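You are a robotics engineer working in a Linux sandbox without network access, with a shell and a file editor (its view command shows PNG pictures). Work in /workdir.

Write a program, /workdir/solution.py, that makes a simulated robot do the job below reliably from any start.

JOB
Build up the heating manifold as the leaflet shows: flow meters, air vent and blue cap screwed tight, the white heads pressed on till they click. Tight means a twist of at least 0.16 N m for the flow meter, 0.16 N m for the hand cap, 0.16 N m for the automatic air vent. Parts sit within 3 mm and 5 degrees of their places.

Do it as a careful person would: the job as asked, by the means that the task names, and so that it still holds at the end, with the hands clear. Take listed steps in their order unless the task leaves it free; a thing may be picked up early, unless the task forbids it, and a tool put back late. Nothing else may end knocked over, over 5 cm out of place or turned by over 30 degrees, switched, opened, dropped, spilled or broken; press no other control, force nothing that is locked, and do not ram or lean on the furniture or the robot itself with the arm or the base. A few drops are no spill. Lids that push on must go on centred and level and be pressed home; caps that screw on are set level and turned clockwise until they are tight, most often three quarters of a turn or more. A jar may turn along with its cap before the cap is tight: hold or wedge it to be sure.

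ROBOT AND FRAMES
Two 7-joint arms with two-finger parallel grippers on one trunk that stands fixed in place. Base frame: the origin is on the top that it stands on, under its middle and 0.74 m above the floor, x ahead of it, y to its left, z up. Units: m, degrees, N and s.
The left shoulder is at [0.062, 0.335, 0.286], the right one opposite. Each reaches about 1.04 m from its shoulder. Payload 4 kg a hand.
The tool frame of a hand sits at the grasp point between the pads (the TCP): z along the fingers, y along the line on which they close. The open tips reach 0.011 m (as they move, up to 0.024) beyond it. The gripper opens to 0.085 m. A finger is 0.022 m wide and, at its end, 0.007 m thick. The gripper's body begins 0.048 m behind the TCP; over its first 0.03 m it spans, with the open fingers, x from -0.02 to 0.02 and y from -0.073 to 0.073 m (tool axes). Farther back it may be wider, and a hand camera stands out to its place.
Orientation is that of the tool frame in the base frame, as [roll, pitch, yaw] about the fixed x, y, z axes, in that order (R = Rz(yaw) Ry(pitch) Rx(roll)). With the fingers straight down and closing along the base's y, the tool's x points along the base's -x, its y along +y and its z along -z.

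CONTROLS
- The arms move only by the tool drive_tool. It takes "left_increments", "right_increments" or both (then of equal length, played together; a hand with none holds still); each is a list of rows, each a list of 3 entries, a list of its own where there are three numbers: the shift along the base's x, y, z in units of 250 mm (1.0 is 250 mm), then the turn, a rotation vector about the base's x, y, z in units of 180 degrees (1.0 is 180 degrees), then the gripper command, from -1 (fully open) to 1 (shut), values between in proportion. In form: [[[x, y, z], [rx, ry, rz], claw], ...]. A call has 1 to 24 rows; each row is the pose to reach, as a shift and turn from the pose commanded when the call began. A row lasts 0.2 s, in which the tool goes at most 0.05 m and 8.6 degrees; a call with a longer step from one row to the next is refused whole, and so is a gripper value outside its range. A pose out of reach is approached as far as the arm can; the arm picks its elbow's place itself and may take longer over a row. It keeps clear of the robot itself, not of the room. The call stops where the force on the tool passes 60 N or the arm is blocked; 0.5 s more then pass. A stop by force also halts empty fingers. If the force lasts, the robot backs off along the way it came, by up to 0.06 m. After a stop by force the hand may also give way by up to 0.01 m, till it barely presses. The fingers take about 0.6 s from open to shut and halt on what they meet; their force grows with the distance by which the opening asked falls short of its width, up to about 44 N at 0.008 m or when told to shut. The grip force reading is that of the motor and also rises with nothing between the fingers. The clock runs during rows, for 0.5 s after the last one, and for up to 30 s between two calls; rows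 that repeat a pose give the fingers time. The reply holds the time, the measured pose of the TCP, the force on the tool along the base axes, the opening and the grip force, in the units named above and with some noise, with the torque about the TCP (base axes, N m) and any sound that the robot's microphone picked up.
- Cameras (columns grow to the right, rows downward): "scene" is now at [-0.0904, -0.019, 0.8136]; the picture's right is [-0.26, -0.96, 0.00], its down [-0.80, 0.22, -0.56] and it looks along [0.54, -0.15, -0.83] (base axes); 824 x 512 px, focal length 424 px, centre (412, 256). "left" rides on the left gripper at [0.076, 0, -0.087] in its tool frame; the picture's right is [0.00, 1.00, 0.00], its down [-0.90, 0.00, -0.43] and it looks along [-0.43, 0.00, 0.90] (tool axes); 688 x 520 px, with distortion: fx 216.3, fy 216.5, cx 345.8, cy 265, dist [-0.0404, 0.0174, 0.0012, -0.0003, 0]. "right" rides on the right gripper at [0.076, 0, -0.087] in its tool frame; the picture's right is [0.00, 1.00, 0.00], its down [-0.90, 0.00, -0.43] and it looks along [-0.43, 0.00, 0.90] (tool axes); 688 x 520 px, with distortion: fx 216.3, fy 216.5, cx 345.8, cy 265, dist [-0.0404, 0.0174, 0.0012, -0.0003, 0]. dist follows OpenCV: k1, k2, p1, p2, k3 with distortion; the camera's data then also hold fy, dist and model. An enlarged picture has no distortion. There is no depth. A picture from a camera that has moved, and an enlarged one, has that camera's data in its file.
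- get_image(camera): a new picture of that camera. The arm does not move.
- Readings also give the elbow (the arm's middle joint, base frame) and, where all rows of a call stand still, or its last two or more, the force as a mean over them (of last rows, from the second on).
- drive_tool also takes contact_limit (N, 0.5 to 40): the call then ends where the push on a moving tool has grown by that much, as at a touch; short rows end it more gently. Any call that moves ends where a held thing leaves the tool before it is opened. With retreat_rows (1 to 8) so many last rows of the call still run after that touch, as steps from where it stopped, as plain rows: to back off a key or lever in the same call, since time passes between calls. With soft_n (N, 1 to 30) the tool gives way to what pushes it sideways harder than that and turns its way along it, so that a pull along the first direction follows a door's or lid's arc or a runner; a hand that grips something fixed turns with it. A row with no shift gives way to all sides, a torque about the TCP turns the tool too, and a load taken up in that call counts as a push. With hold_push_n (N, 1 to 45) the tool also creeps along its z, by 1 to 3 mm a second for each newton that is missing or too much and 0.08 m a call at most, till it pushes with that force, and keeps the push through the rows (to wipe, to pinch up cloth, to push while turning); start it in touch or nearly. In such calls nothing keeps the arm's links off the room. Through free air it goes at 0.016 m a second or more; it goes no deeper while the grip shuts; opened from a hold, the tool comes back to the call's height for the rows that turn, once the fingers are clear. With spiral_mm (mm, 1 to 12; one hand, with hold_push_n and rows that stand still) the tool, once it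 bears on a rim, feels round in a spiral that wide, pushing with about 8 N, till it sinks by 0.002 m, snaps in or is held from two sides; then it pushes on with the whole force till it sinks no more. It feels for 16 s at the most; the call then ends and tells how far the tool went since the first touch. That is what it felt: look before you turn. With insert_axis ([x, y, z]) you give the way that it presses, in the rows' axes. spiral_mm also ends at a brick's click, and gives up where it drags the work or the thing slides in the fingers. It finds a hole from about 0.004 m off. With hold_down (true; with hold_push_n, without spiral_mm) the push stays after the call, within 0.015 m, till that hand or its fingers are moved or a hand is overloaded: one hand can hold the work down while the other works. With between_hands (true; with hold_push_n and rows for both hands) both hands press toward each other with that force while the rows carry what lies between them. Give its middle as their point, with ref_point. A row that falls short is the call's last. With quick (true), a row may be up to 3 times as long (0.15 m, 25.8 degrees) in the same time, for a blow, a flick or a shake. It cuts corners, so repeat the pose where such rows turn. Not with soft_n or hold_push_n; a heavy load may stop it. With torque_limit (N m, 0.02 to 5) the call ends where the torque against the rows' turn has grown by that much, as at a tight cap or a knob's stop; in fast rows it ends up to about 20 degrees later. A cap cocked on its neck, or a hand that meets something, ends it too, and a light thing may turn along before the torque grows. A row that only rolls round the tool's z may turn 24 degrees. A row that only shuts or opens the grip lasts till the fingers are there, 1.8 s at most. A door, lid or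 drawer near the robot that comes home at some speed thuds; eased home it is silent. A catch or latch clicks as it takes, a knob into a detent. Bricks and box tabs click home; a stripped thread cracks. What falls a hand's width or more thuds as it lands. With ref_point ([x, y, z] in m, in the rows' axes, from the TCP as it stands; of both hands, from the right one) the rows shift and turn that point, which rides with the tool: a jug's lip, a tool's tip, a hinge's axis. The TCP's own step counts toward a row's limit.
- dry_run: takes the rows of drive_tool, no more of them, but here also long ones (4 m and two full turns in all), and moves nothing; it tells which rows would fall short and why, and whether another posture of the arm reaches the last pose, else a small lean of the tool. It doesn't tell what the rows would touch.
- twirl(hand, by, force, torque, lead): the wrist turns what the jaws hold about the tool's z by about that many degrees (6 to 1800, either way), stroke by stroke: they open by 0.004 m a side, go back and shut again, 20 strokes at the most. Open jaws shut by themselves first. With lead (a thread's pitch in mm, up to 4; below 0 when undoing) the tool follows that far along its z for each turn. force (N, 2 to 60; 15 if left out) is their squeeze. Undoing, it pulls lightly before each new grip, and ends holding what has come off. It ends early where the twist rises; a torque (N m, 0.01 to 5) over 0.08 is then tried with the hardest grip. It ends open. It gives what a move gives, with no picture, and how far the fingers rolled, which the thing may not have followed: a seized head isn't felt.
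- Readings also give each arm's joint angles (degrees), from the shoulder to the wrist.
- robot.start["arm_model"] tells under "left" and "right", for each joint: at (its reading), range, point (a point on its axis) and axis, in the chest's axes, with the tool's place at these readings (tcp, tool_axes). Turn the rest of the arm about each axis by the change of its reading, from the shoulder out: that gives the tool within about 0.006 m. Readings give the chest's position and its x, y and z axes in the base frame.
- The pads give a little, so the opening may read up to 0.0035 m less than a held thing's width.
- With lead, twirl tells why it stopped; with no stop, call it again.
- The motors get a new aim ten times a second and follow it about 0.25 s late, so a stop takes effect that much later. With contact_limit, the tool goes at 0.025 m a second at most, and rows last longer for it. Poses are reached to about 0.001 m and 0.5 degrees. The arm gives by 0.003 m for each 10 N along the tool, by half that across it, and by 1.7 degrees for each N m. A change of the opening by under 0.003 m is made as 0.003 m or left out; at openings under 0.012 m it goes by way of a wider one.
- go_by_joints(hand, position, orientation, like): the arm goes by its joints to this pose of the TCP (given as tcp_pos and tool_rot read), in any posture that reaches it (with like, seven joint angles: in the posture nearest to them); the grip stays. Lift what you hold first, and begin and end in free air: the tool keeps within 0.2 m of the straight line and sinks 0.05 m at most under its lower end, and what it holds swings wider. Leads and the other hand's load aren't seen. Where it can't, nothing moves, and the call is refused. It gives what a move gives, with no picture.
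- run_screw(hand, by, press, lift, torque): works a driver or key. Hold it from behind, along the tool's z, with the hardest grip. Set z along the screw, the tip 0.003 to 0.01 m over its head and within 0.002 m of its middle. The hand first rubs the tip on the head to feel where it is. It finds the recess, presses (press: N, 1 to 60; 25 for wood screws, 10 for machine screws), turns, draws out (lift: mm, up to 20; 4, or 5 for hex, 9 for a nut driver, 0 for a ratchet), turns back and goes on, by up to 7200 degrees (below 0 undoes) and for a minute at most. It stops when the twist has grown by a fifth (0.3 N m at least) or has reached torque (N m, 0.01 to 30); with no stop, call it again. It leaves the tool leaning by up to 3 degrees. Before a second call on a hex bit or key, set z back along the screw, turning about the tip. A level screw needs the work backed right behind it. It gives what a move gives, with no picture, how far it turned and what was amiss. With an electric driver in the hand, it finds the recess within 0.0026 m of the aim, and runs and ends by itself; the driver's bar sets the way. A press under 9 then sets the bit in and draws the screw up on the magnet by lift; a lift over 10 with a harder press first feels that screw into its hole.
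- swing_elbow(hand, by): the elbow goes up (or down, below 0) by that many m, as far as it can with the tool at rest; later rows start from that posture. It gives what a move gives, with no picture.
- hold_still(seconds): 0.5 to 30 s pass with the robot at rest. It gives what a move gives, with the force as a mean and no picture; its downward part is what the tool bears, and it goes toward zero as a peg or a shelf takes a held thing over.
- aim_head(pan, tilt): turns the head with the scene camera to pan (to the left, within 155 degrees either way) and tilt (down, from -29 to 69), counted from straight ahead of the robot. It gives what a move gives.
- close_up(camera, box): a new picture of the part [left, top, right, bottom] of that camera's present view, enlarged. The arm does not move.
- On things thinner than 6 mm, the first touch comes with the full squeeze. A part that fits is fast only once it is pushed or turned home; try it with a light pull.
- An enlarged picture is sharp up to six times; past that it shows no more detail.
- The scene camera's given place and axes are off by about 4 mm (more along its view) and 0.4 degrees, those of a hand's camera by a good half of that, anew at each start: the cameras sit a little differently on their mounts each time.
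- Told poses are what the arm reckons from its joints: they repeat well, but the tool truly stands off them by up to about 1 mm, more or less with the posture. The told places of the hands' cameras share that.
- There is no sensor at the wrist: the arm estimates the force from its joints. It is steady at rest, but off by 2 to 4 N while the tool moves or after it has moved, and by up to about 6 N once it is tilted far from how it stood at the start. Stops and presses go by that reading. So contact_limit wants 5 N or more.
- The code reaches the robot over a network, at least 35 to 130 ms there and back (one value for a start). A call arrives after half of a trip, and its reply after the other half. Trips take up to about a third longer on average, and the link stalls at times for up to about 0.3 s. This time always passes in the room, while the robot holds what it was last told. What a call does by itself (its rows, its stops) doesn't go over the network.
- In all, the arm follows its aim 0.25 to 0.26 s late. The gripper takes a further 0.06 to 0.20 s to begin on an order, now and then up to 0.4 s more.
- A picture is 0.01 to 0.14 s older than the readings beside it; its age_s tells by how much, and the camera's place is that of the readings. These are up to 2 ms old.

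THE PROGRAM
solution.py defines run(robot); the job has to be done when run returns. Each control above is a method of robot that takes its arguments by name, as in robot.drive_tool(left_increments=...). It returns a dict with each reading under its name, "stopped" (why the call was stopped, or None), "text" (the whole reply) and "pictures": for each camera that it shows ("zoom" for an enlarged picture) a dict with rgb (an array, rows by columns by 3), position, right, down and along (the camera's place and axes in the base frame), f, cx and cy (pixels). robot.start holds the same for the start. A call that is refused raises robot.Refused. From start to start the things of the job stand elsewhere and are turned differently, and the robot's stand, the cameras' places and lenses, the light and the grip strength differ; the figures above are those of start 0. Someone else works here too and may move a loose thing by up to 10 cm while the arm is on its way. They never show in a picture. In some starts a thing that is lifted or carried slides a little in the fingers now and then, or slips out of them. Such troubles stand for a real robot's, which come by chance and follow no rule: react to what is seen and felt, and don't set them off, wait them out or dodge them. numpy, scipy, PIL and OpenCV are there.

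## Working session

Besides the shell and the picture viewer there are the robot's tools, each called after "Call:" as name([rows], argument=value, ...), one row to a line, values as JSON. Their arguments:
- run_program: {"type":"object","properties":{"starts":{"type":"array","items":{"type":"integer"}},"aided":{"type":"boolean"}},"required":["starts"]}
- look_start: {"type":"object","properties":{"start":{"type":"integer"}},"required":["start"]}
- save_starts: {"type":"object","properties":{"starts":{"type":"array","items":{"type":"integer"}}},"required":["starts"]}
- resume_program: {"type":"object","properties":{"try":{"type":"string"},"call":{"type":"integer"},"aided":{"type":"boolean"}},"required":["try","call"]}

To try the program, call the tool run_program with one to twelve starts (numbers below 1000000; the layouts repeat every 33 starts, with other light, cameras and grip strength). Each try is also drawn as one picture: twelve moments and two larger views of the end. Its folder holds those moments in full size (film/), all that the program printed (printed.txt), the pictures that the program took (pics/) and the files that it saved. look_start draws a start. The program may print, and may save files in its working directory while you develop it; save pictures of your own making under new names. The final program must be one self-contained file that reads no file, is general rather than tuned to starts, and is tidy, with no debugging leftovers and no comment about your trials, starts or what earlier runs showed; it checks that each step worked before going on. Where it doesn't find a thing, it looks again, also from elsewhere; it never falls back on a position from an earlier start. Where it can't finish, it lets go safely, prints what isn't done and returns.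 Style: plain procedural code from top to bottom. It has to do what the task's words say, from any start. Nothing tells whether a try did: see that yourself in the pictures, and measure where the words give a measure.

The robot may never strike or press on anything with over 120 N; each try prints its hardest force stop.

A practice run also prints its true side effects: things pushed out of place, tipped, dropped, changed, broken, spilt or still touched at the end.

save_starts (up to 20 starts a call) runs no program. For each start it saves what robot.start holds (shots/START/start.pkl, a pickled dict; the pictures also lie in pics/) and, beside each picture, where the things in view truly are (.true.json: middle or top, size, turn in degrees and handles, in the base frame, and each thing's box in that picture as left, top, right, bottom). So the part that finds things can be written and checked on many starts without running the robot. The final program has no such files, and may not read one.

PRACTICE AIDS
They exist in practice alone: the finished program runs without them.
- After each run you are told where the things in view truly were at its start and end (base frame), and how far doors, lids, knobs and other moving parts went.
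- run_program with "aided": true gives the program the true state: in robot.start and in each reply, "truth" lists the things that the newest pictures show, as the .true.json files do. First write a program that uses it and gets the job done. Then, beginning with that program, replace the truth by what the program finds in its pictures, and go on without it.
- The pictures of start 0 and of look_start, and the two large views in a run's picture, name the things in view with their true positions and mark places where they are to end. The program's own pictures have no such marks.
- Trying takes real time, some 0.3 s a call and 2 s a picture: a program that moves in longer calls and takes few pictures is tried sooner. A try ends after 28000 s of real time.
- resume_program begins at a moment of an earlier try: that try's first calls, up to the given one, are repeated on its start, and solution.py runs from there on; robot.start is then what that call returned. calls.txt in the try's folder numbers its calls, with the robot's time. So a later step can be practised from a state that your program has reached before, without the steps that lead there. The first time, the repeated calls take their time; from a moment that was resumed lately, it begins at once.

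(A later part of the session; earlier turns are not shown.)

```bash
cd /workdir && cat src/m2_motion.py src/m3_plan.py
```

```text
# ---------------------------------------------------------------- moving

def note(reply):
    S["reply"] = reply
    return reply


def tool_pose(hand="right"):
    reply = S["reply"]
    return np.array(reply[hand + "_tcp_pos"]), Rotation.from_euler("xyz", reply[hand + "_tool_rot"], degrees=True).as_matrix()


def opening():
    return S["reply"]["right_opening"]


def claw_for(width):
    return float(np.clip(1 - width / 0.04265, -1, 1))


def drive(places, rots, hand="right", **options):
    """Plays tool poses as rows; True if no call was stopped."""
    for first in range(0, len(places), 20):
        place, rot = tool_pose(hand)
        claw = claw_for(S["width"]) if hand == "right" else -1.0
        rows = [[((p - place) / 0.25).tolist(), (Rotation.from_matrix(r @ rot.T).as_rotvec() / np.pi).tolist(), claw]
                for p, r in zip(places[first:first + 20], rots[first:first + 20])]
        if note(S["robot"].drive_tool(**{hand + "_increments": rows}, **options))["stopped"]:
            return False
    return True


def straight(goal, goal_rot=None, step=0.04, hand="right", **options):
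    """Moves the tool along a straight line; True if it was not stopped."""
    place, rot = tool_pose(hand)
    swing = Rotation.from_matrix((rot if goal_rot is None else goal_rot) @ rot.T).as_rotvec()
    count = int(max(np.linalg.norm(goal - place) / step, np.degrees(np.linalg.norm(swing)) / 7)) + 1
    share = np.arange(1, count + 1)[:, None] / count
    return drive(place + share * (goal - place), Rotation.from_rotvec(share * swing).as_matrix() @ rot, hand, **options)


def stand(rows=2, **options):
    """Rows that keep the pose last commanded."""
    row = [[0, 0, 0], [0, 0, 0], claw_for(S["width"])]
    return note(S["robot"].drive_tool(right_increments=[row] * rows, **options))


def set_opening(width):
    S["width"] = width
    stand()


def reached(goal, goal_rot, within=0.004):
    place, rot = tool_pose()
    return np.linalg.norm(place - goal) < within and Rotation.from_matrix(rot @ goal_rot.T).magnitude() < np.radians(3)


def joint_path(corners):
    """Joint angles along straight lines between those postures, close enough to be played as rows."""
    path = [corners[0]]
    for a, b in zip(corners, corners[1:]):
        places, rots = forward(np.linspace(a, b, 21))[:2]
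        shift = np.linalg.norm(np.diff(places, axis=0), axis=1).max() * 20
        swing = np.degrees(Rotation.from_matrix(rots[1:] @ rots[:-1].transpose(0, 2, 1)).magnitude().max()) * 20
        path += list(np.linspace(a, b, int(max(shift / 0.04, swing / 7)) + 2)[1:])


def moving_spheres():
    """The gripper, at the opening that it has and at the one asked, and what it holds."""
    spheres = [hand_spheres(opening())]
    if S["held"]:
        spheres.append(np.pad(part_points(S["held"]), ((0, 0), (0, 1))))
    elif abs(S["width"] - opening()) > 0.004:
        spheres.append(hand_spheres(S["width"]))
    return np.vstack(spheres)


def plan_way(goal, goal_rot):
    """The lowest free way to a tool pose: up, across and down. Returns joint angles."""
    place, rot = tool_pose()
    spheres, obstacles = moving_spheres(), others()
    wanted = min(0.015, clearance([place, goal], [rot, goal_rot], spheres, obstacles).min() - 0.002)
    home = inverse(S["home"], downward(0))[0]
    lifts = np.array([0, 0.03, 0.06, 0.1, 0.15, 0.2])
    ups, up_room = inverse(place + np.outer(lifts, Z), [rot] * len(lifts))
    downs, down_room = inverse(goal + np.outer(lifts, Z), [goal_rot] * len(lifts))
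    if down_room[0] < 0:
        raise Failed("a pose is out of reach")
    if up_room[0] < -20:
        ups[0] = S["reply"]["right_joint angles"]
    pairs = sorted(((i, j) for i in range(len(lifts)) for j in range(len(lifts))
                    if (up_room[1:i + 1] > 0).all() and (down_room[:j + 1] > 0).all()), key=sum)
    for via in ([], list(home)):
        for i, j in pairs:
            path = joint_path([ups[0], ups[i]][:1 + (i > 0)] + via + [downs[j], downs[0]][j == 0:])
            fine = np.vstack([path, (path[1:] + path[:-1]) / 2])
            if clearance(*forward(fine)[:2], spheres, obstacles).min() >= wanted and forearm_clearance(fine).min() > 0:
                return path
    raise Failed("no free way")


def travel(goal, goal_rot):
    """Takes the tool to a pose through free air."""
    for _ in range(3):
        path = plan_way(goal, goal_rot)
        places, rots = forward(path[min(1, len(path) - 1):])[:2]
        places[-1], rots[-1] = goal, goal_rot
        had = S["held"]
        free = drive(places, rots)
        if had and lost_hold():
            raise Failed("the " + had["kind"] + " slipped out")
        if free and reached(goal, goal_rot):
            return
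        straighten_arm()
    raise Failed("the arm does not get there")


def straighten_arm():
    """Lifts the tool and brings the arm into its elbow-up posture over the middle of the bench."""
    place, _ = tool_pose()
    straight(np.array([place[0], place[1], max(place[2], S["home"][2])]))
    joints = inverse(S["home"], downward(0))[0][0]
    note(S["robot"].go_by_joints(hand="right", position=S["home"].tolist(), like=joints.tolist(),
                                 orientation=Rotation.from_matrix(downward(0)).as_euler("xyz", degrees=True).tolist()))


def park_left_arm():
    place, rot = tool_pose("left")
    straight(np.array([place[0] - 0.03, place[1], 0.46]), rot, hand="left")
    straight(np.array([0.33, 0.45, 0.46]), rot, hand="left")


def lost_hold():
    """True, and the hand counts as empty, if the fingers have closed past the part that they held."""
    if S["held"] and opening() < 2 * KINDS[S["held"]["kind"]]["band"][2] * MM - 0.006:
        S["held"] = None
        return True
    return False


# ---------------------------------------------------------------- choosing grips and places

STAND_OFF = 0.06


def width_of(kind):
    return 2 * KINDS[kind]["band"][2] * MM


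def pad_places(kind, slant, tilts):
    """Places for the middle of the pads' tip edge on a part that is gripped at a slant to its axis.

    They lie in the plane of a pad: height along the part's axis and offset toward the hand. The pads stay
    above the bench while the part rests at any of the tilts. Returns the places and a cost for each.
    """
    low, high, radius = KINDS[kind]["band"]
    along = -np.array([np.cos(np.radians(slant)), np.sin(np.radians(slant))])
    side = np.array([along[1], -along[0]])

    def rate(tips):
        line = np.stack([np.arange(low, high, 0.5), np.zeros(2 * (high - low))], 1) - tips[:, None]
        bearing = np.sum((np.abs(line @ side) < 9) & (line @ along < -1.5) & (line @ along > -30), 1) / 2
        offset = tips - [(low + high) / 2, 0]
        cost = (1 - bearing / min(high - low, 18)).clip(0) * 2 + 0.02 * np.abs(offset @ side) + 0.06 * np.abs(offset @ along - 10)
        cost[bearing < 4] = np.inf
        for tilt in tilts:
            up = np.array([np.cos(np.radians(tilt)), np.sin(np.radians(tilt))])
            cost[tips @ up - 11 * abs(side @ up) + depth_below_base(kind, up[0]) / MM < 2] = np.inf
        behind = np.maximum((tips - [height_of(kind) / MM, 0]) @ along, tips @ along) + radius * abs(along[1])
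        return np.where(behind > 62, np.inf, cost)  # the part would touch the palm

    if slant == 0:
        tips = np.array([(KINDS[kind]["tips"] + less, 0.0) for less in (0, 2.5, 5)])
        return tips * MM, np.where(np.isinf(rate(tips)), np.inf, [0, 1, 2.5])
    tips = np.array([(h, v) for h in np.arange(low - 12, high + 12, 0.5) for v in np.arange(-16, 5, 0.5)])
    tips = tips[np.argmin(rate(tips))] + np.array([shift * side - less * along for less in (0, 2.5, 5, 7.5) for shift in (0, -5, 5)])
    return tips * MM, rate(tips)


def grip_candidates(part, set_down_tilt):
    """Tool places, tool axes and costs of grips across a part's band.

    With set_down_tilt they allow setting it down at that tilt; with None they come along its axis.
    """
    kind, axis = part["kind"], part["axis"]
    tilt = angle_between(axis, Z)
    upper = unit(Z - axis * axis[2]) if 15 < tilt < 165 else across_axis(axis)[0]
    shut = hand_spheres(width_of(kind))
    found = []
    for slant in [0] if set_down_tilt is None else range(0, 181, 10):
        if abs(tilt - slant) > 61 or set_down_tilt is not None and abs(set_down_tilt - slant) > 71:
            continue
        tips, costs = pad_places(kind, slant, [tilt] + ([] if set_down_tilt is None else [set_down_tilt]))
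        for outward in turn(axis, np.arange(0, 360, 12.0)) @ upper:
            along = -np.cos(np.radians(slant)) * axis - np.sin(np.radians(slant)) * outward
            closing = np.cross(axis, outward)
            if along[2] > -0.48 or abs(closing[2]) > 0.6:
                continue
            places = part["base"] + tips @ [axis, outward] - tip_reach(width_of(kind)) * along
            for rot in (tool_axes(closing, along), tool_axes(-closing, along))[:1 + (slant > 0)]:
                cost = costs + angle_between(along, -Z) / 60 + 3 * abs(closing[2])
                if set_down_tilt is not None:
                    up = np.cos(np.radians(set_down_tilt)) * axis + np.sin(np.radians(set_down_tilt)) * outward
                    lowest = (places - part["base"]) @ up + np.min((shut[:, :3] @ rot.T @ up - shut[:, 3])[shut[:, 3] > 0])
                    cost = cost + (abs(set_down_tilt - slant) / 55) ** 2
                    cost[lowest + depth_below_base(kind, up @ axis) < 0.006] = np.inf
                found += [(c, p, rot) for c, p in zip(cost, places) if np.isfinite(c)]
    found.sort(key=lambda f: f[0])
    return [np.array(column) for column in zip(*found)] if found else [np.zeros(0)] * 3


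def posture_cost(places, rots, offsets):
    """How awkward the arm stands at these poses and at the offsets from them; inf where it can't."""
    joints, room = inverse(np.vstack([places] + [places + o for o in offsets]), np.vstack([rots] * (1 + len(offsets))))
    joints, room = joints[:len(places)], room.reshape(-1, len(places)).min(0)
    cost = np.maximum(0, 25 - room) / 15 + np.abs(joints[:, 6]) / 300
    return np.where((room > 3) & (forearm_clearance(joints) > 0.005), cost, np.inf)


def best_grip(part, set_down_tilt, obstacles, worst=14.0):
    """The cheapest free grip on a resting part, or None."""
    costs, all_places, all_rots = grip_candidates(part, set_down_tilt)
    width, best = width_of(part["kind"]), None
    for first in range(0, len(costs), 150):
        if costs[first] > worst:
            break
        batch = slice(first, first + 150)
        margins = clearance(all_places[batch], all_rots[batch], hand_spheres(width + 0.002), obstacles, 0.008)
        keep = first + np.flatnonzero(margins > MM)
        if not len(keep):
            continue
        places, rots = all_places[keep], all_rots[keep]
        back = -STAND_OFF * rots[:, :, 2]
        cost = costs[keep] + posture_cost(places, rots, [back]) + np.maximum(0, 0.009 - margins[keep - first]) / 0.004
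        for gap, penalty in ((0.007, 0.0), (0.004, 0.6), (0.002, 1.8)):
            live = np.flatnonzero(cost + penalty < worst)
            if not len(live):
                break
            spheres = hand_spheres(width + 2 * gap)
            margin = np.min([clearance((places + share * back)[live], rots[live], spheres, obstacles, 0.008)
                             for share in (0, 0.25, 0.6, 1)], 0)
            total = np.where(margin > MM, cost[live] + penalty + np.maximum(0, 0.009 - margin) / 0.003, np.inf)
            i = np.argmin(total)
            if total[i] < worst:
                worst = total[i]
                best = dict(place=places[live[i]], rot=rots[live[i]], opening=width + 2 * gap, cost=worst,
                            margin=margin[i], set_down_tilt=set_down_tilt)
    return best


def choose_grip(part):
    """A grip along the axis from above if there is a good one, else one for setting the part down in a better way."""
    obstacles, grips = others(part), []
    if angle_between(part["axis"], Z) < 15:
        grips.append((0, best_grip(part, None, obstacles)))
    for extra, tilt in ((3.5, 0), (6.5, KINDS[part["kind"]]["rests"][1])):
        worst = min([extra + 14] + [e + g["cost"] for e, g in grips if g])
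        if worst > extra and (tilt == 0 or angle_between(part["axis"], Z) > 15):
            grips.append((extra, best_grip(part, tilt, obstacles, worst - extra)))
    grips = [(extra + grip["cost"], grip) for extra, grip in grips if grip]
    return min(grips, key=lambda g: g[0])[1] if grips else None


def in_tool(part, place, rot):
    return make_part(part["kind"], (part["base"] - place) @ rot, part["axis"] @ rot)


def in_base(held, place, rot):
    return make_part(held["kind"], place + rot @ held["base"], rot @ held["axis"])


def free_spots(near):
    """Roomy places on the bench, away from its edges, where the hand can come straight down; best first."""
    local = np.array([(x, y, 0.02) for x in np.arange(0.05 - BENCH_LENGTH, -0.08, 0.015) for y in np.arange(0.045, 0.33, 0.015)])
    spots = to_base("bench", local)
    room = np.min([free_distance(spots + [0, 0, rise], others()) for rise in (-0.012, 0.0, 0.04)], 0)
    reach = np.linalg.norm((spots - S["arm"]["point"][1])[:, :2], axis=1)
    cost = np.maximum(0, 0.065 - room) / 0.01 + np.linalg.norm(spots - near, axis=1) / 0.15
    cost += np.maximum(0, np.abs(reach - 0.48) - 0.1) / 0.05 + np.maximum(0, 0.08 - local[:, 1]) / 0.03
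    chosen = []
    for i in np.argsort(cost):
        if room[i] > 0.03 and 0.29 < reach[i] < 0.68 and all(np.linalg.norm(spots[i] - c) > 0.04 for c in chosen):
            chosen.append(spots[i])
    return chosen[:7]


def choose_set_down(held, tilt, near):
    """A tool pose that leaves the held part at rest at that tilt, so that it can be taken again in a better way."""
    kind = held["kind"]
    in_hand = tool_axes(unit(Y - held["axis"] * held["axis"][1]), held["axis"])
    options = []
    for rank, spot in enumerate(free_spots(near)):
        for heading in np.arange(0, 360, 20.0):
            goal = resting(kind, spot, tilt, heading)
            for flip in (1, -1)[:1 + (tilt > 0)]:
                rot = tool_axes(flip * turn(Z, heading) @ Y, goal["axis"]) @ in_hand.T
                if rot[2, 2] < -0.25:
                    options.append(dict(place=goal["base"] - rot @ held["base"], rot=rot, part=goal, cost=0.25 * rank))
    if not options:
        return None
    places, rots = np.array([o["place"] for o in options]), np.array([o["rot"] for o in options])
    back = -STAND_OFF * rots[:, :, 2]
    spheres = hand_spheres(width_of(kind) + 0.016)
    margin = np.min([clearance(places + share * back, rots, spheres, others(), 0.012) for share in (0, 0.5, 1)], 0)
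    cost = np.array([o["cost"] for o in options]) + posture_cost(places, rots, [back, 0.04 * Z])
    cost = np.where(margin > 0.003, cost + np.maximum(0, 0.012 - margin) / 0.004, np.inf)
    best, worst = None, np.inf
    for i in np.argsort(cost)[:25]:
        if not cost[i] < worst:
            break
        after = best_grip(options[i]["part"], None if tilt == 0 else 0, others(), 4.0)
        total = cost[i] + (max(0, after["cost"] - (1.0 if tilt == 0 else 2.5)) if after else 6)
        if total < worst:
            best, worst = options[i], total
    return best
```

```bash
cd /workdir && cat src/m7_job.py; cat dev/spy.py dev/build.sh
```

```text
# ---------------------------------------------------------------- looking

HOME = np.array([0.50, -0.30, 0.30])
OVERVIEWS = [((0.54, -0.22, 0), 0.47, 70), ((0.60, -0.27, 0), 0.44, 0), ((0.50, -0.10, 0), 0.52, 40), ((0.55, -0.40, 0), 0.47, 20)]
WIDE, MEDIUM = (60, 0, 628, 426), (172, 32, 516, 290)  # boxes in the hand camera's view


def go_over(target, height):
    """Takes the camera to about that height over the target, as nearly straight above it as the arm allows."""
    options = [(rise, heading, back) for rise in (0, 0.03, 0.07, 0.12) for heading in range(0, 360, 20) for back in (0, 0.025, 0.05, 0.08)]
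    poses = [camera_over(target, height + rise, heading, -back) for rise, heading, back in options]
    places, rots = np.array([p[0] for p in poses]), np.array([p[1] for p in poses])
    swing = Rotation.from_matrix(rots @ tool_pose()[1].T).magnitude()
    cost = np.array(options) @ (25, 0, 50) + 0.3 * swing + posture_cost(places, rots, [])
    cost[clearance(places, rots, moving_spheres(), others()) < 0.015] = np.inf
    if not np.isfinite(cost.min()):
        raise Failed("there is no place to look from")
    travel(places[cost.argmin()], rots[cost.argmin()])


def learn_mount():
    """Views the empty bores from all sides to learn how the camera truly sits. True if the views agree."""
    bores = np.array([port(*bore) for bore in BORES])
    pictures = []
    for heading, height in ((-120, 0.2), (-50, 0.29), (20, 0.16), (90, 0.29), (160, 0.2)):
        place, rot = camera_over(bores.mean(0), height, heading, 0.02)
        if np.isfinite(posture_cost(place[None], rot[None], [])[0]):
            travel(place, rot)
            pictures.append(snap_points(bores, 0.02))
    fit_mount(pictures)
    return len(pictures) > 2 and fit_mount(pictures) < 0.0005


def get_bearings():
    """Finds the manifold and the bench, and learns the camera's mount."""
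    for view in OVERVIEWS:
        straight(*camera_over(*view))
        picture = snap(WIDE)
        if find_manifold(picture) and find_bench(picture) and learn_mount() and find_bench(settle_camera(picture)):
            return
        S["mount"] = np.zeros(6)
        straighten_arm()
    raise Failed("the manifold is not to be found")


def find_manifold_again():
    for view in OVERVIEWS:
        travel(*camera_over(*view))
        if find_manifold(snap(WIDE)):
            go_over(port("red", 2) / 2 + port("blue", 3) / 2, 0.26)
            picture = snap_points([middle(group[0]) for group in manifold_groups()], 0.03)
            read_colours(picture, free_of_hand(picture))
            if fit_manifold(picture, [0.002, 0.002, 1.0], 0.06) > 0.35:
                return
    raise Failed("the manifold is not to be found")


def survey(aside=0.0):
    """Looks over the whole bench for loose parts; aside shifts the places that it looks from."""
    pictures = []
    for x, y in ((-0.5, 0.3), (-0.36, 0.28), (-0.2, 0.28), (-0.07, 0.28), (-0.07, 0.08), (-0.2, 0.08), (-0.36, 0.08), (-0.52, 0.1)):
        go_over(to_base("bench", [x + aside, y + abs(aside), 0]), 0.3)
        pictures.append(snap(MEDIUM))
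    fit_bench(pictures)
    renew_parts(pictures)


def look_closely(part):
    """Finds a part and its neighbours anew from above. Returns it, or None if it is no longer near there."""
    go_over(middle(part) * [1, 1, 0], 0.19)
    pictures = [snap_points(middle(part), 0.085)]
    pictures[0]["bench"] = bench_mask(pictures[0])
    S["loose"] = [p for p in S["loose"] if p is not part]
    renew_parts(pictures)
    near = [p for p in S["loose"] if p["kind"] == part["kind"] and np.linalg.norm(middle(p) - middle(part)) < 0.03]
    return min(near, key=lambda p: np.linalg.norm(middle(p) - middle(part)), default=None)


def still_there(part):
    """Whether a picture from where the hand stands still shows the part in its place."""
    picture = snap_points(middle(part), 0.05)
    shown = bench_mask(picture)
    view = cut_out(read_colours(picture, shown), shown, middle(part), 0.042)
    if view is None or shown_share(view, part) < 0.4:
        return True

    def shifted(shift):
        return dict(part, base=part["base"] + [shift[0], shift[1], 0])

    shift = climb(lambda shift: score([view], shifted(shift)), np.zeros(2), [0.0016, 0.0016], 0.2)[0]
    return np.linalg.norm(shift) < 0.003 and np.mean(agreement([view], [shifted(shift)])) > 0.3


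def measure_port(bar, number):
    """Measures from straight above where a port is now."""
    for _ in range(3):
        go_over(port(bar, number), 0.17 + (0.02 if bar == "red" else 0))
        before = port(bar, number)
        picture = snap_points(before, 0.045)
        read_colours(picture, np.zeros(picture["rgb"].shape[:2], bool))
        if centre_on_port(picture, bar, number) and np.linalg.norm(port(bar, number) - before) < 0.003:
            return
        find_manifold_again()
    raise Failed("the port is not to be made out")


def manifold_stayed():
    """Whether a picture from where the hand stands shows the manifold where it was measured."""
    known, picture = S["manifold"], snap(WIDE)
    read_colours(picture, np.zeros(picture["rgb"].shape[:2], bool))
    agrees = fit_manifold(picture, [0.002, 0.002, 0], 0.2)
    moved, S["manifold"] = np.linalg.norm(S["manifold"][0] - known[0]), known
    return agrees > 0.3 and moved < 0.003


# ---------------------------------------------------------------- taking parts

def check_hold():
    kind = S["held"]["kind"]
    if lost_hold():
        raise Failed("the " + kind + " slipped out")


def back_off(distance=STAND_OFF):
    place, rot = tool_pose()
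    straight(place - distance * rot[:, 2], step=0.02)


def let_go(gap=0.007):
    set_opening(opening() + 2 * gap)
    S["held"] = None


def pick_up(part, grip):
    """Takes a resting part and lifts it a little. False if it has been moved in the meantime."""
    S["width"] = grip["opening"]
    travel(grip["place"] - STAND_OFF * grip["rot"][:, 2], grip["rot"])
    if not still_there(part):
        return False
    if not straight(grip["place"], grip["rot"], step=0.005, contact_limit=12):
        back_off()
        raise Failed("the fingers met something on the way to the " + part["kind"])
    set_opening(0)
    if abs(opening() - width_of(part["kind"])) > 0.004:
        set_opening(grip["opening"])
        back_off()
        raise Failed("the fingers missed the " + part["kind"])
    held = in_tool(part, *tool_pose())
    S["held"] = make_part(part["kind"], held["base"] * [1, 0, 1], held["axis"] * [1, 0, 1])  # the pads centre it
    S["loose"] = [p for p in S["loose"] if p is not part]
    straight(tool_pose()[0] + 0.025 * Z, step=0.0125)
    check_hold()
    return True


def set_down(tilt):
    """Leaves the held part on a free spot of the bench, at that tilt. Returns it as it should rest there."""
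    spot = choose_set_down(S["held"], tilt, tool_pose()[0])
    if spot is None:
        raise Failed("there is no room to set the " + S["held"]["kind"] + " down")
    travel(spot["place"] + 0.03 * Z, spot["rot"])
    straight(spot["place"] + 0.012 * Z, spot["rot"], step=0.005, contact_limit=7)
    straight(spot["place"] - 0.004 * Z, spot["rot"], step=0.002, contact_limit=6)
    check_hold()
    let_go()
    back_off()
    S["loose"].append(spot["part"])
    return spot["part"]


def choose_part(kind, goal):
    """The loose part of that kind that is easiest to take; the bench is searched if none is known."""
    for aside in (None, 0.0, 0.04, -0.04):
        if aside is not None:
            survey(aside)
        parts = [part for part in S["loose"] if part["kind"] == kind]
        if len(parts) == 1:
            return parts[0]
        if parts:
            return min(parts, key=lambda p: (choose_grip(p) or dict(cost=20))["cost"] + 3 * np.linalg.norm(middle(p) - goal))
    raise Failed("no " + kind + " is to be found")


def fetch(kind, goal):
    """Gets a part of that kind into the hand, held from above along its axis."""
    part = None
    for _ in range(10):
        part = look_closely(part or choose_part(kind, goal))
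        if part is None:
            continue
        grip = choose_grip(part)
        if grip is None:
            raise Failed("the fingers can't get at the " + kind)
        if pick_up(part, grip):
            if grip["set_down_tilt"] is None:
                return
            part = set_down(grip["set_down_tilt"])
    raise Failed("the " + kind + " can't be taken upright")


# ---------------------------------------------------------------- fitting parts

SCREWED = ("flow meter", "air vent", "hand cap")
PRESS = {"seat bush": 45, "valve insert": 45, "actuator head": 45, "lock ring": 15, "thermometer": 12}  # N
ENTRY = {"seat bush": -6, "valve insert": -6, "flow meter": -2, "air vent": -2, "hand cap": -2,
         "actuator head": -1, "lock ring": 11, "thermometer": -17.5}  # mm over the rim, as far as the grip puts a part


def upright_pose(held, base, obstacles):
    """The best tool pose that has the held part standing with its base at that point."""
    in_hand = tool_axes(Y, held["axis"])
    rots = turn(Z, np.arange(0, 360, 10.0)) @ in_hand.T
    places = base - rots @ held["base"]
    margin = clearance(places, rots, hand_spheres(width_of(held["kind"]) + 0.012), obstacles)
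    swing = Rotation.from_matrix(rots @ tool_pose()[1].T).magnitude()
    cost = posture_cost(places, rots, [0.07 * Z]) + np.maximum(0, 0.012 - margin) / 0.002 + 0.2 * swing
    if not np.isfinite(cost.min()):
        raise Failed("the port is out of reach")
    return places[cost.argmin()], rots[cost.argmin()]


def put_on(kind, bar, number):
    """Brings the held part over its port and lowers it on or into it."""
    rim = port(bar, number)
    highest = rim[2] + (SEAT["flow meter"] * MM + height_of("flow meter") if kind == "lock ring" else 0)
    place, rot = upright_pose(S["held"], rim + ENTRY[kind] * MM * Z, others())
    over = place + (highest - rim[2] - ENTRY[kind] * MM) * Z
    travel(over + 0.025 * Z, rot)
    if not manifold_stayed():
        find_manifold_again()
        raise Failed("the manifold has been moved")
    straight(over + 0.006 * Z, rot, step=0.005, contact_limit=7)
    straight(place - 0.002 * Z, rot, step=0.002, contact_limit=7 if kind in SCREWED else 14)
    check_hold()
    if kind == "lock ring" and tool_pose()[0][2] > place[2] + 0.008:
        stand(4, hold_push_n=15, spiral_mm=3)
        straight(place - 0.002 * Z, rot, step=0.002, contact_limit=14)
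    if kind == "actuator head":
        stand(8, hold_push_n=35)


def screw_tight(kind):
    """Turns the part between the fingers till the twist has risen."""
    if kind == "flow meter":  # a higher grip keeps the knuckles clear of the next meter
        let_go(0.004)
        straight(tool_pose()[0] + 0.005 * Z)
    S["held"] = None
    for _ in range(5):
        reply = note(S["robot"].twirl(hand="right", by=1800, force=15, torque=0.25, lead=1.5))
        S["width"] = opening()
        if "torque asked" in (reply["stopped"] or ""):
            return
    raise Failed("the " + kind + " does not get tight")


def press_home(kind, bar, number):
    """Feels with the finger tips how high a part stands on its port, and presses it down if it is one to be pressed.

    Returns how far it stood over its seat at the first touch and at the end.
    """
    straddle = 0.021 if kind == "lock ring" else 0.0
    seat = port(bar, number) + (SEAT[kind] * MM + height_of(kind) + tip_reach(straddle)) * Z
    rot = downward(np.degrees(np.arctan2(*tool_pose()[1][1::-1, 0])))
    straight(np.array([*tool_pose()[0][:2], seat[2] + (0.045 if straddle else 0.025)]), step=0.02)
    S["width"] = straddle
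    straight(np.array([*seat[:2], tool_pose()[0][2]]), rot)
    stand()
    straight(seat - 0.005 * Z, rot, step=0.003, contact_limit=7)
    first = last = tool_pose()[0][2] - seat[2]
    for _ in range(3 if kind in PRESS and first > -0.003 else 0):
        stand(8, hold_push_n=PRESS[kind])
        before, last = last, tool_pose()[0][2] - seat[2]
        if before - last < 0.0005 or last < 0.0005:
            break
    straight(seat + (0.045 if straddle else 0.025) * Z, rot, step=0.02)
    return first, last


def do_step(kind, bar, number):
    """Fits one part and makes sure that it sits on its seat."""
    for attempt in range(6):
        try:
            measure_port(bar, number)
            if not S["held"]:
                fetch(kind, port(bar, number))
            put_on(kind, bar, number)
            if kind in SCREWED:
                screw_tight(kind)
            else:
                let_go(0.005)
            first, last = press_home(kind, bar, number)
            if abs(last) > 0.002:
                raise Failed("the " + kind + " is not on its seat")
            S["done"].append((kind, bar, number))
            return
        except Failed as trouble:
            print("%s on %s port %d: %s" % (kind, bar, number, trouble))
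            if not S["held"]:
                set_opening(max(opening(), 0.02))
            survey()
    raise Failed("it did not work in several tries")


def run(robot):
    S.update(robot=robot, reply=robot.start, held=None, width=0.0, loose=[], done=[], mount=np.zeros(6), manifold=None, home=HOME)
    learn_arm(robot.start)
    try:
        park_left_arm()
        straighten_arm()
        get_bearings()
        survey()
        for step in STEPS:
            do_step(*step)
    except (Failed, robot.Refused) as trouble:
        print("Stopped:", trouble)
    straighten_arm()
    for step in STEPS[len(S["done"]):]:
        print("Not done: %s on %s port %d" % step)


# ---- development only: logging against the truth
import time as _time, pickle as _pickle, traceback as _tb
np.set_printoptions(precision=1, suppress=True, linewidth=200)
_NAME={'automatic air vent':'air vent','dial thermometer':'thermometer'}
_L=open('log.txt','w')
def log(*a): print('%6.1f'%S['reply']['time'],*a,file=_L,flush=True)
def _truth(kind,P):
    c=[t for t in S.get('truth',[]) if _NAME.get(t['name'],t['name'])==kind]
    t=min(c,key=lambda t:np.linalg.norm(np.array(t['centre'])-P)) if c else None
    return t if t and np.linalg.norm(np.array(t['centre'])-P)<0.05 else None
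def _err(part):
    t=_truth(part['kind'],middle(part))
    return '-' if t is None else 'truth-est %s tilt %d/%.0f'%((np.array(t['centre'])-middle(part))*1e3,t['tilt'],angle_between(part['axis'],Z))
class _Robot:
    def __init__(s,r): s.r=r; s.start=r.start; s.Refused=r.Refused; s.n=0
    def __getattr__(s,name):
        def call(**kw):
            rep=getattr(s.r,name)(**kw); s.n+=1
            if name=='close_up': S['truth']=rep.get('truth',[]); S['npic']=S.get('npic',0)+1
            else:
                extra=[l for l in rep['text'].split('\n') if not l.startswith(('time','left','right_','chest','head p','right joints','stopped','truth'))]
                opt={k:v for k,v in kw.items() if 'increments' not in k and k!='hand'}
                st=rep['stopped']
                if st and 'as much as was asked' in st: st='touch'
                if (st and (st!='touch' or 'V' in _FLAGS)) or extra or ('V' in _FLAGS and opt): log('   #%d'%s.n,name,opt if name!='go_by_joints' else '',(np.array(rep['right_tcp_pos'])*1e3),'F',rep['right_ft_force'],'w',rep['right_opening'],st,extra)
            return rep
        return call
_FLAGS='V'
def _wrap(name,after=None,before=None):
    f=globals()[name]
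    def g(*a,**k):
        if before: before(*a,**k)
        r=f(*a,**k)
        if after: after(r,*a,**k)
        return r
    globals()[name]=g
def _desc(p): return '%s@%s t%.0f'%(p['kind'].split()[-1],(from_base('bench',middle(p))*1e3).round()[:2],angle_between(p['axis'],Z))
_wrap('look_closely',lambda r,p: log('look',_desc(p),'->',r and (_desc(r)+' q%.2f s%.2f '%(r['quality'],r['sharp'])+_err(r)),'pic',S['npic']))
_wrap('survey',lambda r,*a: log('survey',len(S['loose']),'; '.join(_desc(p) for p in S['loose'])))
_wrap('pick_up',lambda r,p,g: log('picked',r,'w',opening()),lambda p,g: log('grip then',g['set_down_tilt'],'cost %.1f margin %.1f gap %.0f lean %.0f'%(g['cost'],g['margin']*1e3,(g['opening']-width_of(p['kind']))*500,angle_between(g['rot'][:,2],-Z)),'call',S['robot'].n))
_wrap('manifold_stayed',lambda r: log('over port',r,'in hand',_err(in_base(S['held'],*tool_pose())),'pic',S['npic']))
_wrap('press_home',lambda r,*a: log('pressed',a,np.array(r)*1e3))
_wrap('set_down',lambda r,*a: log('set',_desc(r)))
_wrap('straighten_arm',None,lambda: log('straighten',S['reply']['right_joint angles']))
_wrap('find_manifold_again',lambda r: log('manifold again',S['manifold']))
_wrap('get_bearings',lambda r: log('mount',S['mount'].round(2).tolist(),'manifold',S['manifold'][0]*1e3,round(S['manifold'][1],2),'bench',S['bench'][0]*1e3,round(S['bench'][1],2)))
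def _mp(r,bar,n):
    t=_truth('heating manifold',S['manifold'][0]+[0.006,0,0.053])
    log('port',bar,n,'origin',S['manifold'][0]*1e3,t and 'truth-est %s'%((np.array(t['centre'])-to_base('manifold',[0.006,0,0.053]))*1e3))
_wrap('measure_port',_mp)
def _save(*step):
    log('==',step,'call',S['robot'].n)
    _pickle.dump({k:v for k,v in S.items() if k not in('robot','reply')},open('state_%02d.pkl'%len(S['done']),'wb'))
_wrap('do_step',None,_save)
_init=Failed.__init__
def _finit(self,*a): _init(self,*a); log('FAILED',*a,'call',S['robot'].n)
Failed.__init__=_finit
_run=run
def run(robot):
    S['reply']=robot.start
    _run(_Robot(robot)); log('end',len(S['done']),'cpu %.0f'%_time.process_time())
#!/bin/bash
cd /workdir; cat src/m[1-9]*.py > solution.py
[ "$1" = dev ] && cat dev/spy.py >> solution.py
[ -n "$2" ] && cat "$2" >> solution.py
python3 -m pyflakes solution.py 2>/dev/null; python3 -c "import ast;ast.parse(open('/workdir/solution.py').read())"
```

```bash
cd /workdir && cat src/m4_see.py src/m5_parts.py
```

```text
# ---------------------------------------------------------------- pictures

CAMERA_PLACE = np.array([0.0755, 0, -0.0864])  # in the tool frame, as told
CAMERA_AXES = np.array([[0, 1, 0], [-0.9026, 0, -0.4305], [-0.4305, 0, 0.9026]]).T


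def camera_over(target, height, heading, aside=0.0):
    """The upright tool pose that has the camera at that height over the target, or beyond it by aside."""
    rot = downward(heading)
    return np.asarray(target) + height * Z + rot @ (aside * X - CAMERA_PLACE), rot


def snap(box):
    """An enlarged picture of that box of the hand camera's view."""
    picture = S["robot"].close_up(camera="right", box=[int(v) for v in box])["pictures"]["zoom"]
    axes = np.array([picture["right"], picture["down"], picture["along"]]).T
    return settle_camera(dict(rgb=picture["rgb"], told_place=np.array(picture["position"]), told_axes=axes, f=picture["f"],
                              centre=np.array([picture["cx"], picture["cy"]]), tool=tool_pose(), opening=opening()))


def snap_points(points, margin=0.0):
    """An enlarged picture that holds those points and a margin around them."""
    place, rot = tool_pose()
    lens = S["robot"].start["pictures"]["right"]
    seen = ((np.atleast_2d(points) - place) @ rot - CAMERA_PLACE) @ CAMERA_AXES
    depth = np.maximum(seen[:, 2:], 0.03)
    pixels = lens["f"] * seen[:, :2] / depth + [lens["cx"], lens["cy"]]
    pad = lens["f"] * margin / depth + 4
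    low, high = (pixels - pad).min(0), (pixels + pad).max(0)
    width = np.clip(max(high[0] - low[0], (high[1] - low[1]) / 0.75), 116, 688) // 4 * 4
    size = np.array([width, width * 0.75])
    corner = np.clip((low + high - size) / 2, 0, np.array([688, 520]) - size).astype(int)
    return snap([*corner, *(corner + size)])


def settle_camera(picture):
    """Adds the camera's true place and axes. The mount holds its shift in mm and its turn in degrees."""
    axes, shift, swing = picture["told_axes"], S["mount"][:3], S["mount"][3:]
    picture["place"] = picture["told_place"] + axes @ shift * MM
    picture["axes"] = axes @ Rotation.from_rotvec(swing, degrees=True).as_matrix()
    return picture


def project(picture, points):
    seen = (points - picture["place"]) @ picture["axes"]
    return picture["f"] * seen[..., :2] / np.maximum(seen[..., 2:], 0.01) + picture["centre"]


def unproject(picture, pixels, height):
    """The points at that height which lie behind those pixels."""
    rays = np.concatenate([(pixels - picture["centre"]) / picture["f"], np.ones(np.shape(pixels)[:-1] + (1,))], -1)
    rays = rays @ picture["axes"].T
    return picture["place"] + rays * (height - picture["place"][2]) / np.minimum(rays[..., 2:], -1e-3)


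def sample(image, pixels):
    return map_coordinates(image, [pixels[..., 1], pixels[..., 0]], order=1, mode="nearest")


# ---------------------------------------------------------------- colours

# Lightness, redness and yellowness (differences of log RGB) relative to the bench's wood, and their spreads.
SHADES = [
    (WOOD, (0.0, 0.0, 0.0), (0.2, 0.025, 0.025)),
    (WOOD, (-0.45, 0.05, 0.01), (0.28, 0.06, 0.04)),
    (WHITE, (0.22, -0.13, -0.11), (0.22, 0.035, 0.03)),
    (GREY, (-0.25, -0.10, -0.09), (0.2, 0.04, 0.035)),
    (BLACK, (-0.92, -0.07, -0.1), (0.25, 0.05, 0.05)),
    (BRASS, (-0.4, 0.11, 0.48), (0.35, 0.09, 0.11)),
    (BRASS, (0.1, 0.0, 0.25), (0.35, 0.06, 0.09)),
    (RED, (-0.65, 0.75, -0.03), (0.3, 0.2, 0.06)),
    (BLUE, (-0.5, -0.5, -0.62), (0.35, 0.13, 0.13)),
]
# How well a colour that is seen (columns) agrees with the one that is expected (rows).
# The last column weighs how much lighter the pixel is than its surroundings.
AGREEMENT = np.array([
    [0, 0, 0, 0, 0, 0, 0, 0],
    [-0.6, 1, 0.8, -0.3, -0.6, -0.3, -1, 0.8],
    [-0.5, 0.8, 1, 0.3, -0.6, -0.6, -1, -1.5],
    [-0.6, -1, 0.2, 0.6, -0.8, -0.8, -0.8, -2],
    [-0.7, 0, -0.2, -0.2, 1, -0.6, -1, 0],
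    [-0.6, -0.3, -0.3, -0.3, -0.6, 1, -1, 0],
    [-0.8, -0.6, -0.4, -0.2, -1, -1, 1, 0],
    [0.3, 0.6, 0.8, 0.8, -0.6, -0.6, 0.8, -2.5],
], np.float32)


def shades_of(picture):
    red, green, blue = cv2.split(np.log(cv2.GaussianBlur(picture["rgb"].astype(np.float32), (0, 0), 0.8) + 10))
    return cv2.merge([(red + green + blue) / 3, red - green, green - blue])


def read_colours(picture, wood):
    """Adds to the picture how likely each colour is at each pixel. wood marks pixels that are mostly bare wood."""
    shades = shades_of(picture)
    samples = shades[wood][::7]
    if "wood" not in S:
        S["wood"] = np.median(samples, 0)
    samples = samples[np.abs(samples - S["wood"])[:, 1:].max(1) < 0.06]
    shades -= np.median(samples, 0) if len(samples) > 300 else S["wood"]
    chances = np.zeros((HOLLOW,) + wood.shape, np.float32)
    for colour, mean, spread in SHADES:
        square = sum(((shades[..., i] - mean[i]) / spread[i]) ** 2 for i in range(3))
        chances[colour] += 1 / (float(np.prod(spread)) * (1 + square / 7) ** 5)
    picture["chances"], picture["shades"] = chances / chances.sum(0), shades
    return picture


def sharp_edges(shades, scale):
    """Edges that are sharper than a shadow's, as complex numbers: strength up to 1, twice the normal's angle."""
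    def slopes(blur):
        smooth = cv2.GaussianBlur(shades * np.float32([1, 2.5, 2.5]), (0, 0), blur)
        gx, gy = cv2.Sobel(smooth, -1, 1, 0) / 8, cv2.Sobel(smooth, -1, 0, 1) / 8
        return np.sum((gx + 1j * gy) ** 2, -1), np.sqrt(np.sum(gx ** 2 + gy ** 2, -1))

    blur = max(0.5, 0.25 * scale)
    (direction, fine), (_, coarse) = slopes(blur), slopes(3 * blur + 1)
    step = np.maximum(fine - coarse, 0) * (2.5 * blur + 2)
    return direction / (np.abs(direction) + 1e-9) * step / (step + 0.08)


# ---------------------------------------------------------------- drawing what is expected

CIRCLE = np.array([(np.cos(t), np.sin(t)) for t in np.radians(np.arange(0, 360, 15))])


def outline(pixels):
    return cv2.convexHull(np.round(np.clip(pixels, -30000, 30000) * 16).astype(np.int32))


def fill(canvas, pixels, value):
    cv2.fillConvexPoly(canvas, outline(pixels), value, shift=4)


def fill_hull(canvas, picture, points, value):
    points = points[(points - picture["place"]) @ picture["axes"][:, 2] > 0.02]
    if len(points):
        fill(canvas, project(picture, points), value)


def draw_part(canvas, picture, part):
    """Paints the colours that a part should show in that picture."""
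    stack = KINDS[part["kind"]]["stack"]
    sizes = np.array(stack)[:, :3] * MM
    circle = CIRCLE @ across_axis(part["axis"])
    centres = part["base"] + sizes[:, :2, None, None] * part["axis"]
    pixels = project(picture, centres + sizes[:, 2, None, None, None] * circle)
    eye = (picture["place"] - part["base"]) @ part["axis"]
    below = [i for i in range(len(stack)) if sizes[i, 1] <= eye]
    above = [i for i in range(len(stack)) if sizes[i, 0] >= eye]
    level = [i for i in range(len(stack)) if sizes[i, 0] < eye < sizes[i, 1]]
    for i in below + above[::-1] + level:
        fill(canvas, pixels[i].reshape(-1, 2), stack[i][3])
    if "hole" in KINDS[part["kind"]]:
        ends = project(picture, centres[0] + KINDS[part["kind"]]["hole"] * MM * circle).astype(np.float32)
        area, through = cv2.intersectConvexConvex(cv2.convexHull(ends[0]), cv2.convexHull(ends[1]))
        if area > 1:
            fill(canvas, through, WOOD)


def box_points(frame, box, margin=0):
    x0, x1, y0, y1, z0, z1 = np.array(box) + margin * np.array([-1, 1, -1, 1, 0, 1])
    return to_base(frame, np.array(grid(np.linspace(x0, x1, 7), np.linspace(y0, y1, 7), [z0, z1], 0))[:, :3] * MM)


def hand_mask(picture):
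    """Marks the pixels that the fingers hide."""
    canvas = np.zeros(picture["rgb"].shape[:2], np.uint8)
    spheres, (place, rot) = hand_spheres(picture["opening"]), picture["tool"]
    for side in (1, -1):
        own = spheres[(spheres[:, 1] * side >= 0) & (spheres[:, 3] < 0.01)]
        for piece in (own[own[:, 2] > -0.035], own[own[:, 3] > 0]):
            points = piece[:, None, :3] + (piece[:, None, 3:] + 0.0015) * np.array([X, -X, Y, -Y, Z, -Z])
            fill_hull(canvas, picture, place + points.reshape(-1, 3) @ rot.T, 1)
    return canvas > 0


def bench_mask(picture):
    """Marks the pixels that show the open bench, where loose parts can be told from the rest."""
    canvas = np.zeros(picture["rgb"].shape[:2], np.uint8)
    fill_hull(canvas, picture, box_points("bench", (-BENCH_LENGTH / MM, 0, 0, 480, 0, 0), -2), 1)
    near, far, foot, top = LEAFLET
    leaflet = np.array([(x, *edge) for x in (near, far) for edge in np.linspace(foot, top, 7)]) * MM
    hole = np.reshape(BENCH_BOXES[1], (3, 2)).mean(1)[:2]
    shapes = [box_points("bench", box, 2) for box in BENCH_BOXES[2:] + [(*np.repeat(hole, 2) + [-5, 5, -5, 5], 16, 16)]]
    shapes += [box_points("manifold", box, 3) for box in MANIFOLD_BOXES[1:]] + [to_base("bench", leaflet)]
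    collar = 0.016 * CIRCLE @ [X, Y]
    shapes += [np.vstack([port(bar, n) + collar, port(bar, n) + collar - 0.022 * Z]) for bar in BAR_Y for n in (1, 2, 3, 4)]
    for part in fitted_parts() + ([in_base(S["held"], *picture["tool"])] if S["held"] else []):
        shapes.append(middle(part) + 1.15 * (part_points(part) - middle(part)))
    for points in shapes:
        fill_hull(canvas, picture, points, 0)
    return (canvas > 0) & ~hand_mask(picture)


def cut_out(picture, shown, centre, radius):
    """The piece of a picture around a point, ready for scoring; None if hardly anything is shown there."""
    depth = (centre - picture["place"]) @ picture["axes"][:, 2]
    if depth < 0.04:
        return None
    scale = float(picture["f"] / depth * MM)
    aside = np.linalg.norm(centre - picture["place"]) / depth
    pixel, half = project(picture, centre), radius / MM * scale * aside
    (left, top), (right, bottom) = np.clip([pixel - half, pixel + half], 0, shown.shape[::-1]).astype(int)
    shown = shown[top:bottom, left:right]
    if shown.sum() < 60 * scale ** 2:
        return None
    shades = picture["shades"][top:bottom, left:right]
    lighter = np.clip(shades[..., 0] - cv2.GaussianBlur(shades[..., 0], (0, 0), 4 * scale), -0.3, 0.3)
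    seen = np.concatenate([picture["chances"][:, top:bottom, left:right], lighter[None]]) * shown
    return dict(place=picture["place"], axes=picture["axes"], f=picture["f"], centre=picture["centre"] - (left, top),
                shown=shown, inner=cv2.erode(np.uint8(shown), np.ones((3, 3)), borderValue=0) > 0, scale=scale,
                rewards=np.tensordot(AGREEMENT, seen, 1) / scale ** 2, edges=sharp_edges(shades, scale),
                index=np.arange(shown.size).reshape(shown.shape))


def drawn(view, parts):
    canvas = np.zeros(view["shown"].shape, np.uint8)
    for part in parts:
        draw_part(canvas, view, part)
    return canvas


def evidence(view, parts):
    """In mm2, the area that agrees with those parts less that which does not, and all the area of them that is shown.
    In mm, the length of their outline that lies on sharp edges, and all the length that is shown."""
    canvas = drawn(view, parts)
    sharp = length = 0.0
    for contour in cv2.findContours(canvas, cv2.RETR_LIST, cv2.CHAIN_APPROX_NONE)[0]:
        x, y = contour[:, 0].T
        around = np.arange(len(x))
        tangent = (x + 1j * y).take(around + 3, mode="wrap") - (x + 1j * y).take(around - 3, mode="wrap")
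        counted = view["inner"][y, x]
        sharp -= np.sum((view["edges"][y, x] * np.exp(-2j * np.angle(tangent))).real[counted])
        length += counted.sum()
    agreeing = view["rewards"].take(canvas * np.intp(canvas.size) + view["index"]).sum()
    area = np.count_nonzero(canvas * view["shown"]) / view["scale"] ** 2
    return np.array([agreeing, area, sharp / view["scale"], length / view["scale"]])


def score(views, *parts):
    return sum(evidence(view, parts) @ (1, 0, 6, -2) for view in views)


def agreement(views, parts):
    """How well the colours agree with those parts, and how sharp their outline is: 1 at best."""
    agreeing, area, sharp, length = sum(evidence(view, parts) for view in views)
    return agreeing / max(area, 1), sharp / max(length, 1)


def shown_share(view, part):
    """The share of a part that the view shows."""
    canvas = np.zeros(view["shown"].shape, np.uint8)
    pixels = project(view, part_points(part))
    fill(canvas, pixels, 1)
    return np.count_nonzero(canvas * view["shown"]) / (cv2.contourArea(outline(pixels)) / 256)


def climb(rate, start, steps, finest=0.125):
    """Hill climbing along each entry in turn, with shrinking steps. Returns the best entries and their rate."""
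    best, top, size = np.array(start, float), rate(np.array(start, float)), 1.0
    while size >= finest:
        before = top
        for step in np.diag(steps)[np.array(steps) != 0] * size:
            for tried in (best + step, best - step):
                value = rate(tried)
                if value > top:
                    best, top = tried, value
                    break
        size /= 2 if top == before else 1
    return best, top


# ---------------------------------------------------------------- finding the loose parts

BLOB_KINDS = {(BLACK,): ["seat bush"], (BRASS,): ["flow meter", "air vent", "valve insert"], (RED,): ["lock ring"],
              (BLUE,): ["hand cap"], (WHITE, GREY): ["actuator head", "thermometer"]}


def blobs(picture, colours, shown, height, least):
    """The middles, at that height, of the patches of those colours that cover at least so many mm2."""
    mask = ((picture["chances"][list(colours)].sum(0) > 0.4) & shown).astype(np.uint8)
    if BLACK in colours:  # unlike a shadow, a black part is darker than what lies around it
        size = int(0.026 * picture["f"] / (picture["place"][2] - height))
        mask &= cv2.morphologyEx(picture["shades"][..., 0], cv2.MORPH_BLACKHAT, np.ones((size, size), np.uint8)) > 0.3
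    _, _, stats, middles = cv2.connectedComponentsWithStats(cv2.morphologyEx(mask, cv2.MORPH_OPEN, np.ones((2, 2))))
    points = unproject(picture, middles[1:], height)
    scale = picture["f"] / ((points - picture["place"]) @ picture["axes"][:, 2]) * MM
    return points[stats[1:, cv2.CC_STAT_AREA] > least * scale ** 2]


def guesses_at(picture, seed, kinds):
    """For each of the kinds and each way of resting, the part that fits the picture best near the seed."""
    view = cut_out(picture, picture["bench"], seed, 0.062)
    if view is None:
        return []
    shrink = min(1.0, 0.9 / view["scale"])
    reach = int(24 * view["scale"] * shrink)
    rewards = [cv2.resize(r, None, fx=shrink, fy=shrink, interpolation=cv2.INTER_AREA) / shrink ** 2 for r in view["rewards"]]
    small = dict(view, f=view["f"] * shrink, centre=(view["centre"] + 0.5) * shrink - 0.5, shown=rewards[0])
    rewards = [np.pad(r, reach) for r in rewards]
    guesses = []
    for kind in kinds:
        for tilt in KINDS[kind]["rests"]:
            found = []
            for heading in np.arange(0, 360, 15.0) if tilt % 180 else [0.0]:
                part = resting(kind, seed, tilt, heading, floor_height(seed))
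                canvas = drawn(small, [part])
                table = sum((cv2.matchTemplate(rewards[c], np.float32(canvas == c), cv2.TM_CCORR) for c in np.unique(canvas)[1:]),
                            np.zeros((2 * reach + 1,) * 2, np.float32))
                _, value, _, peak = cv2.minMaxLoc(table)
                place = unproject(small, project(small, middle(part)) + peak - reach, middle(part)[2])
                found.append(dict(kind=kind, tilt=tilt, pose=np.r_[place[:2], heading], score=value))
            guesses.append(max(found, key=lambda g: g["score"]))
            opposite = [g for g in found if abs((g["pose"][2] - guesses[-1]["pose"][2]) % 360 - 180) < 20]
            guesses += [max(opposite, key=lambda g: g["score"])] if opposite else []
    best = max(g["score"] for g in guesses)
    return [g for g in guesses if g["score"] > max(0.75 * best, 40)]


def fit_guess(pictures, guess):
    """The part of that guess, fitted to the pictures, with its score and the share of it that agrees."""
    kind, tilt, floor = guess["kind"], guess["tilt"], floor_height(guess["pose"])

    def posed(pose):
        return resting(kind, pose, tilt, pose[2], floor)

    views = [cut_out(picture, picture["bench"], middle(posed(guess["pose"])), 0.042) for picture in pictures]
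    views = [view for view in views if view is not None]
    if not any(shown_share(view, posed(guess["pose"])) > 0.55 for view in views):
        return None
    pose, value = climb(lambda pose: score(views, posed(pose)), guess["pose"], [0.0016, 0.0016, 6 if tilt % 180 else 0], 0.06)
    colours, sharp = agreement(views, [posed(pose)])
    usual = 1.0 if tilt in KINDS[kind]["rests"][:2] else 0.93
    return dict(posed(pose), score=value * usual, quality=colours, sharp=sharp) if colours > 0.3 and sharp > 0.33 else None


def overlap(a, b):
    """Whether two parts would have to reach well into each other."""
    if np.linalg.norm(middle(a) - middle(b)) > 0.06:
        return False
    for one, other in ((a, b), (b, a)):
        core = middle(one) + 0.7 * (np.vstack([part_points(one), middle(one)]) - middle(one))
        if any(cylinder_distance(core, other["base"], other["axis"], low * MM, high * MM, radius * MM).min() < 0
               for low, high, radius, _ in KINDS[other["kind"]]["stack"]):
            return True
    return False


def is_shown(picture, part):
    view = cut_out(picture, picture["bench"], middle(part), 0.042)
    return view is not None and shown_share(view, part) > 0.7


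def renew_parts(pictures):
    """Finds the loose parts in the pictures; they replace those that were known where the pictures show the bench."""
    guesses = []
    for picture in pictures:
        picture["bench"] = bench_mask(picture)
        read_colours(picture, picture["bench"])
        for colours, kinds in BLOB_KINDS.items():
            for seed in blobs(picture, colours, picture["bench"], 0.015, 250 if WHITE in colours else 60):
                guesses += guesses_at(picture, seed, kinds)
    distinct = []
    for g in sorted(guesses, key=lambda g: -g["score"]):
        if not any((g["kind"], g["tilt"]) == (d["kind"], d["tilt"]) and np.linalg.norm(g["pose"][:2] - d["pose"][:2]) < 0.006
                   and abs((g["pose"][2] - d["pose"][2] + 180) % 360 - 180) < 35 for d in distinct):
            distinct.append(g)
    found = [part for part in (fit_guess(pictures, g) for g in distinct) if part]
    parts = [part for part in S["loose"] if not any(is_shown(picture, part) for picture in pictures)]
    for part in sorted(found, key=lambda p: -p["score"]):
        if not any(overlap(part, other) for other in parts):
            parts.append(part)
    S["loose"] = parts
```

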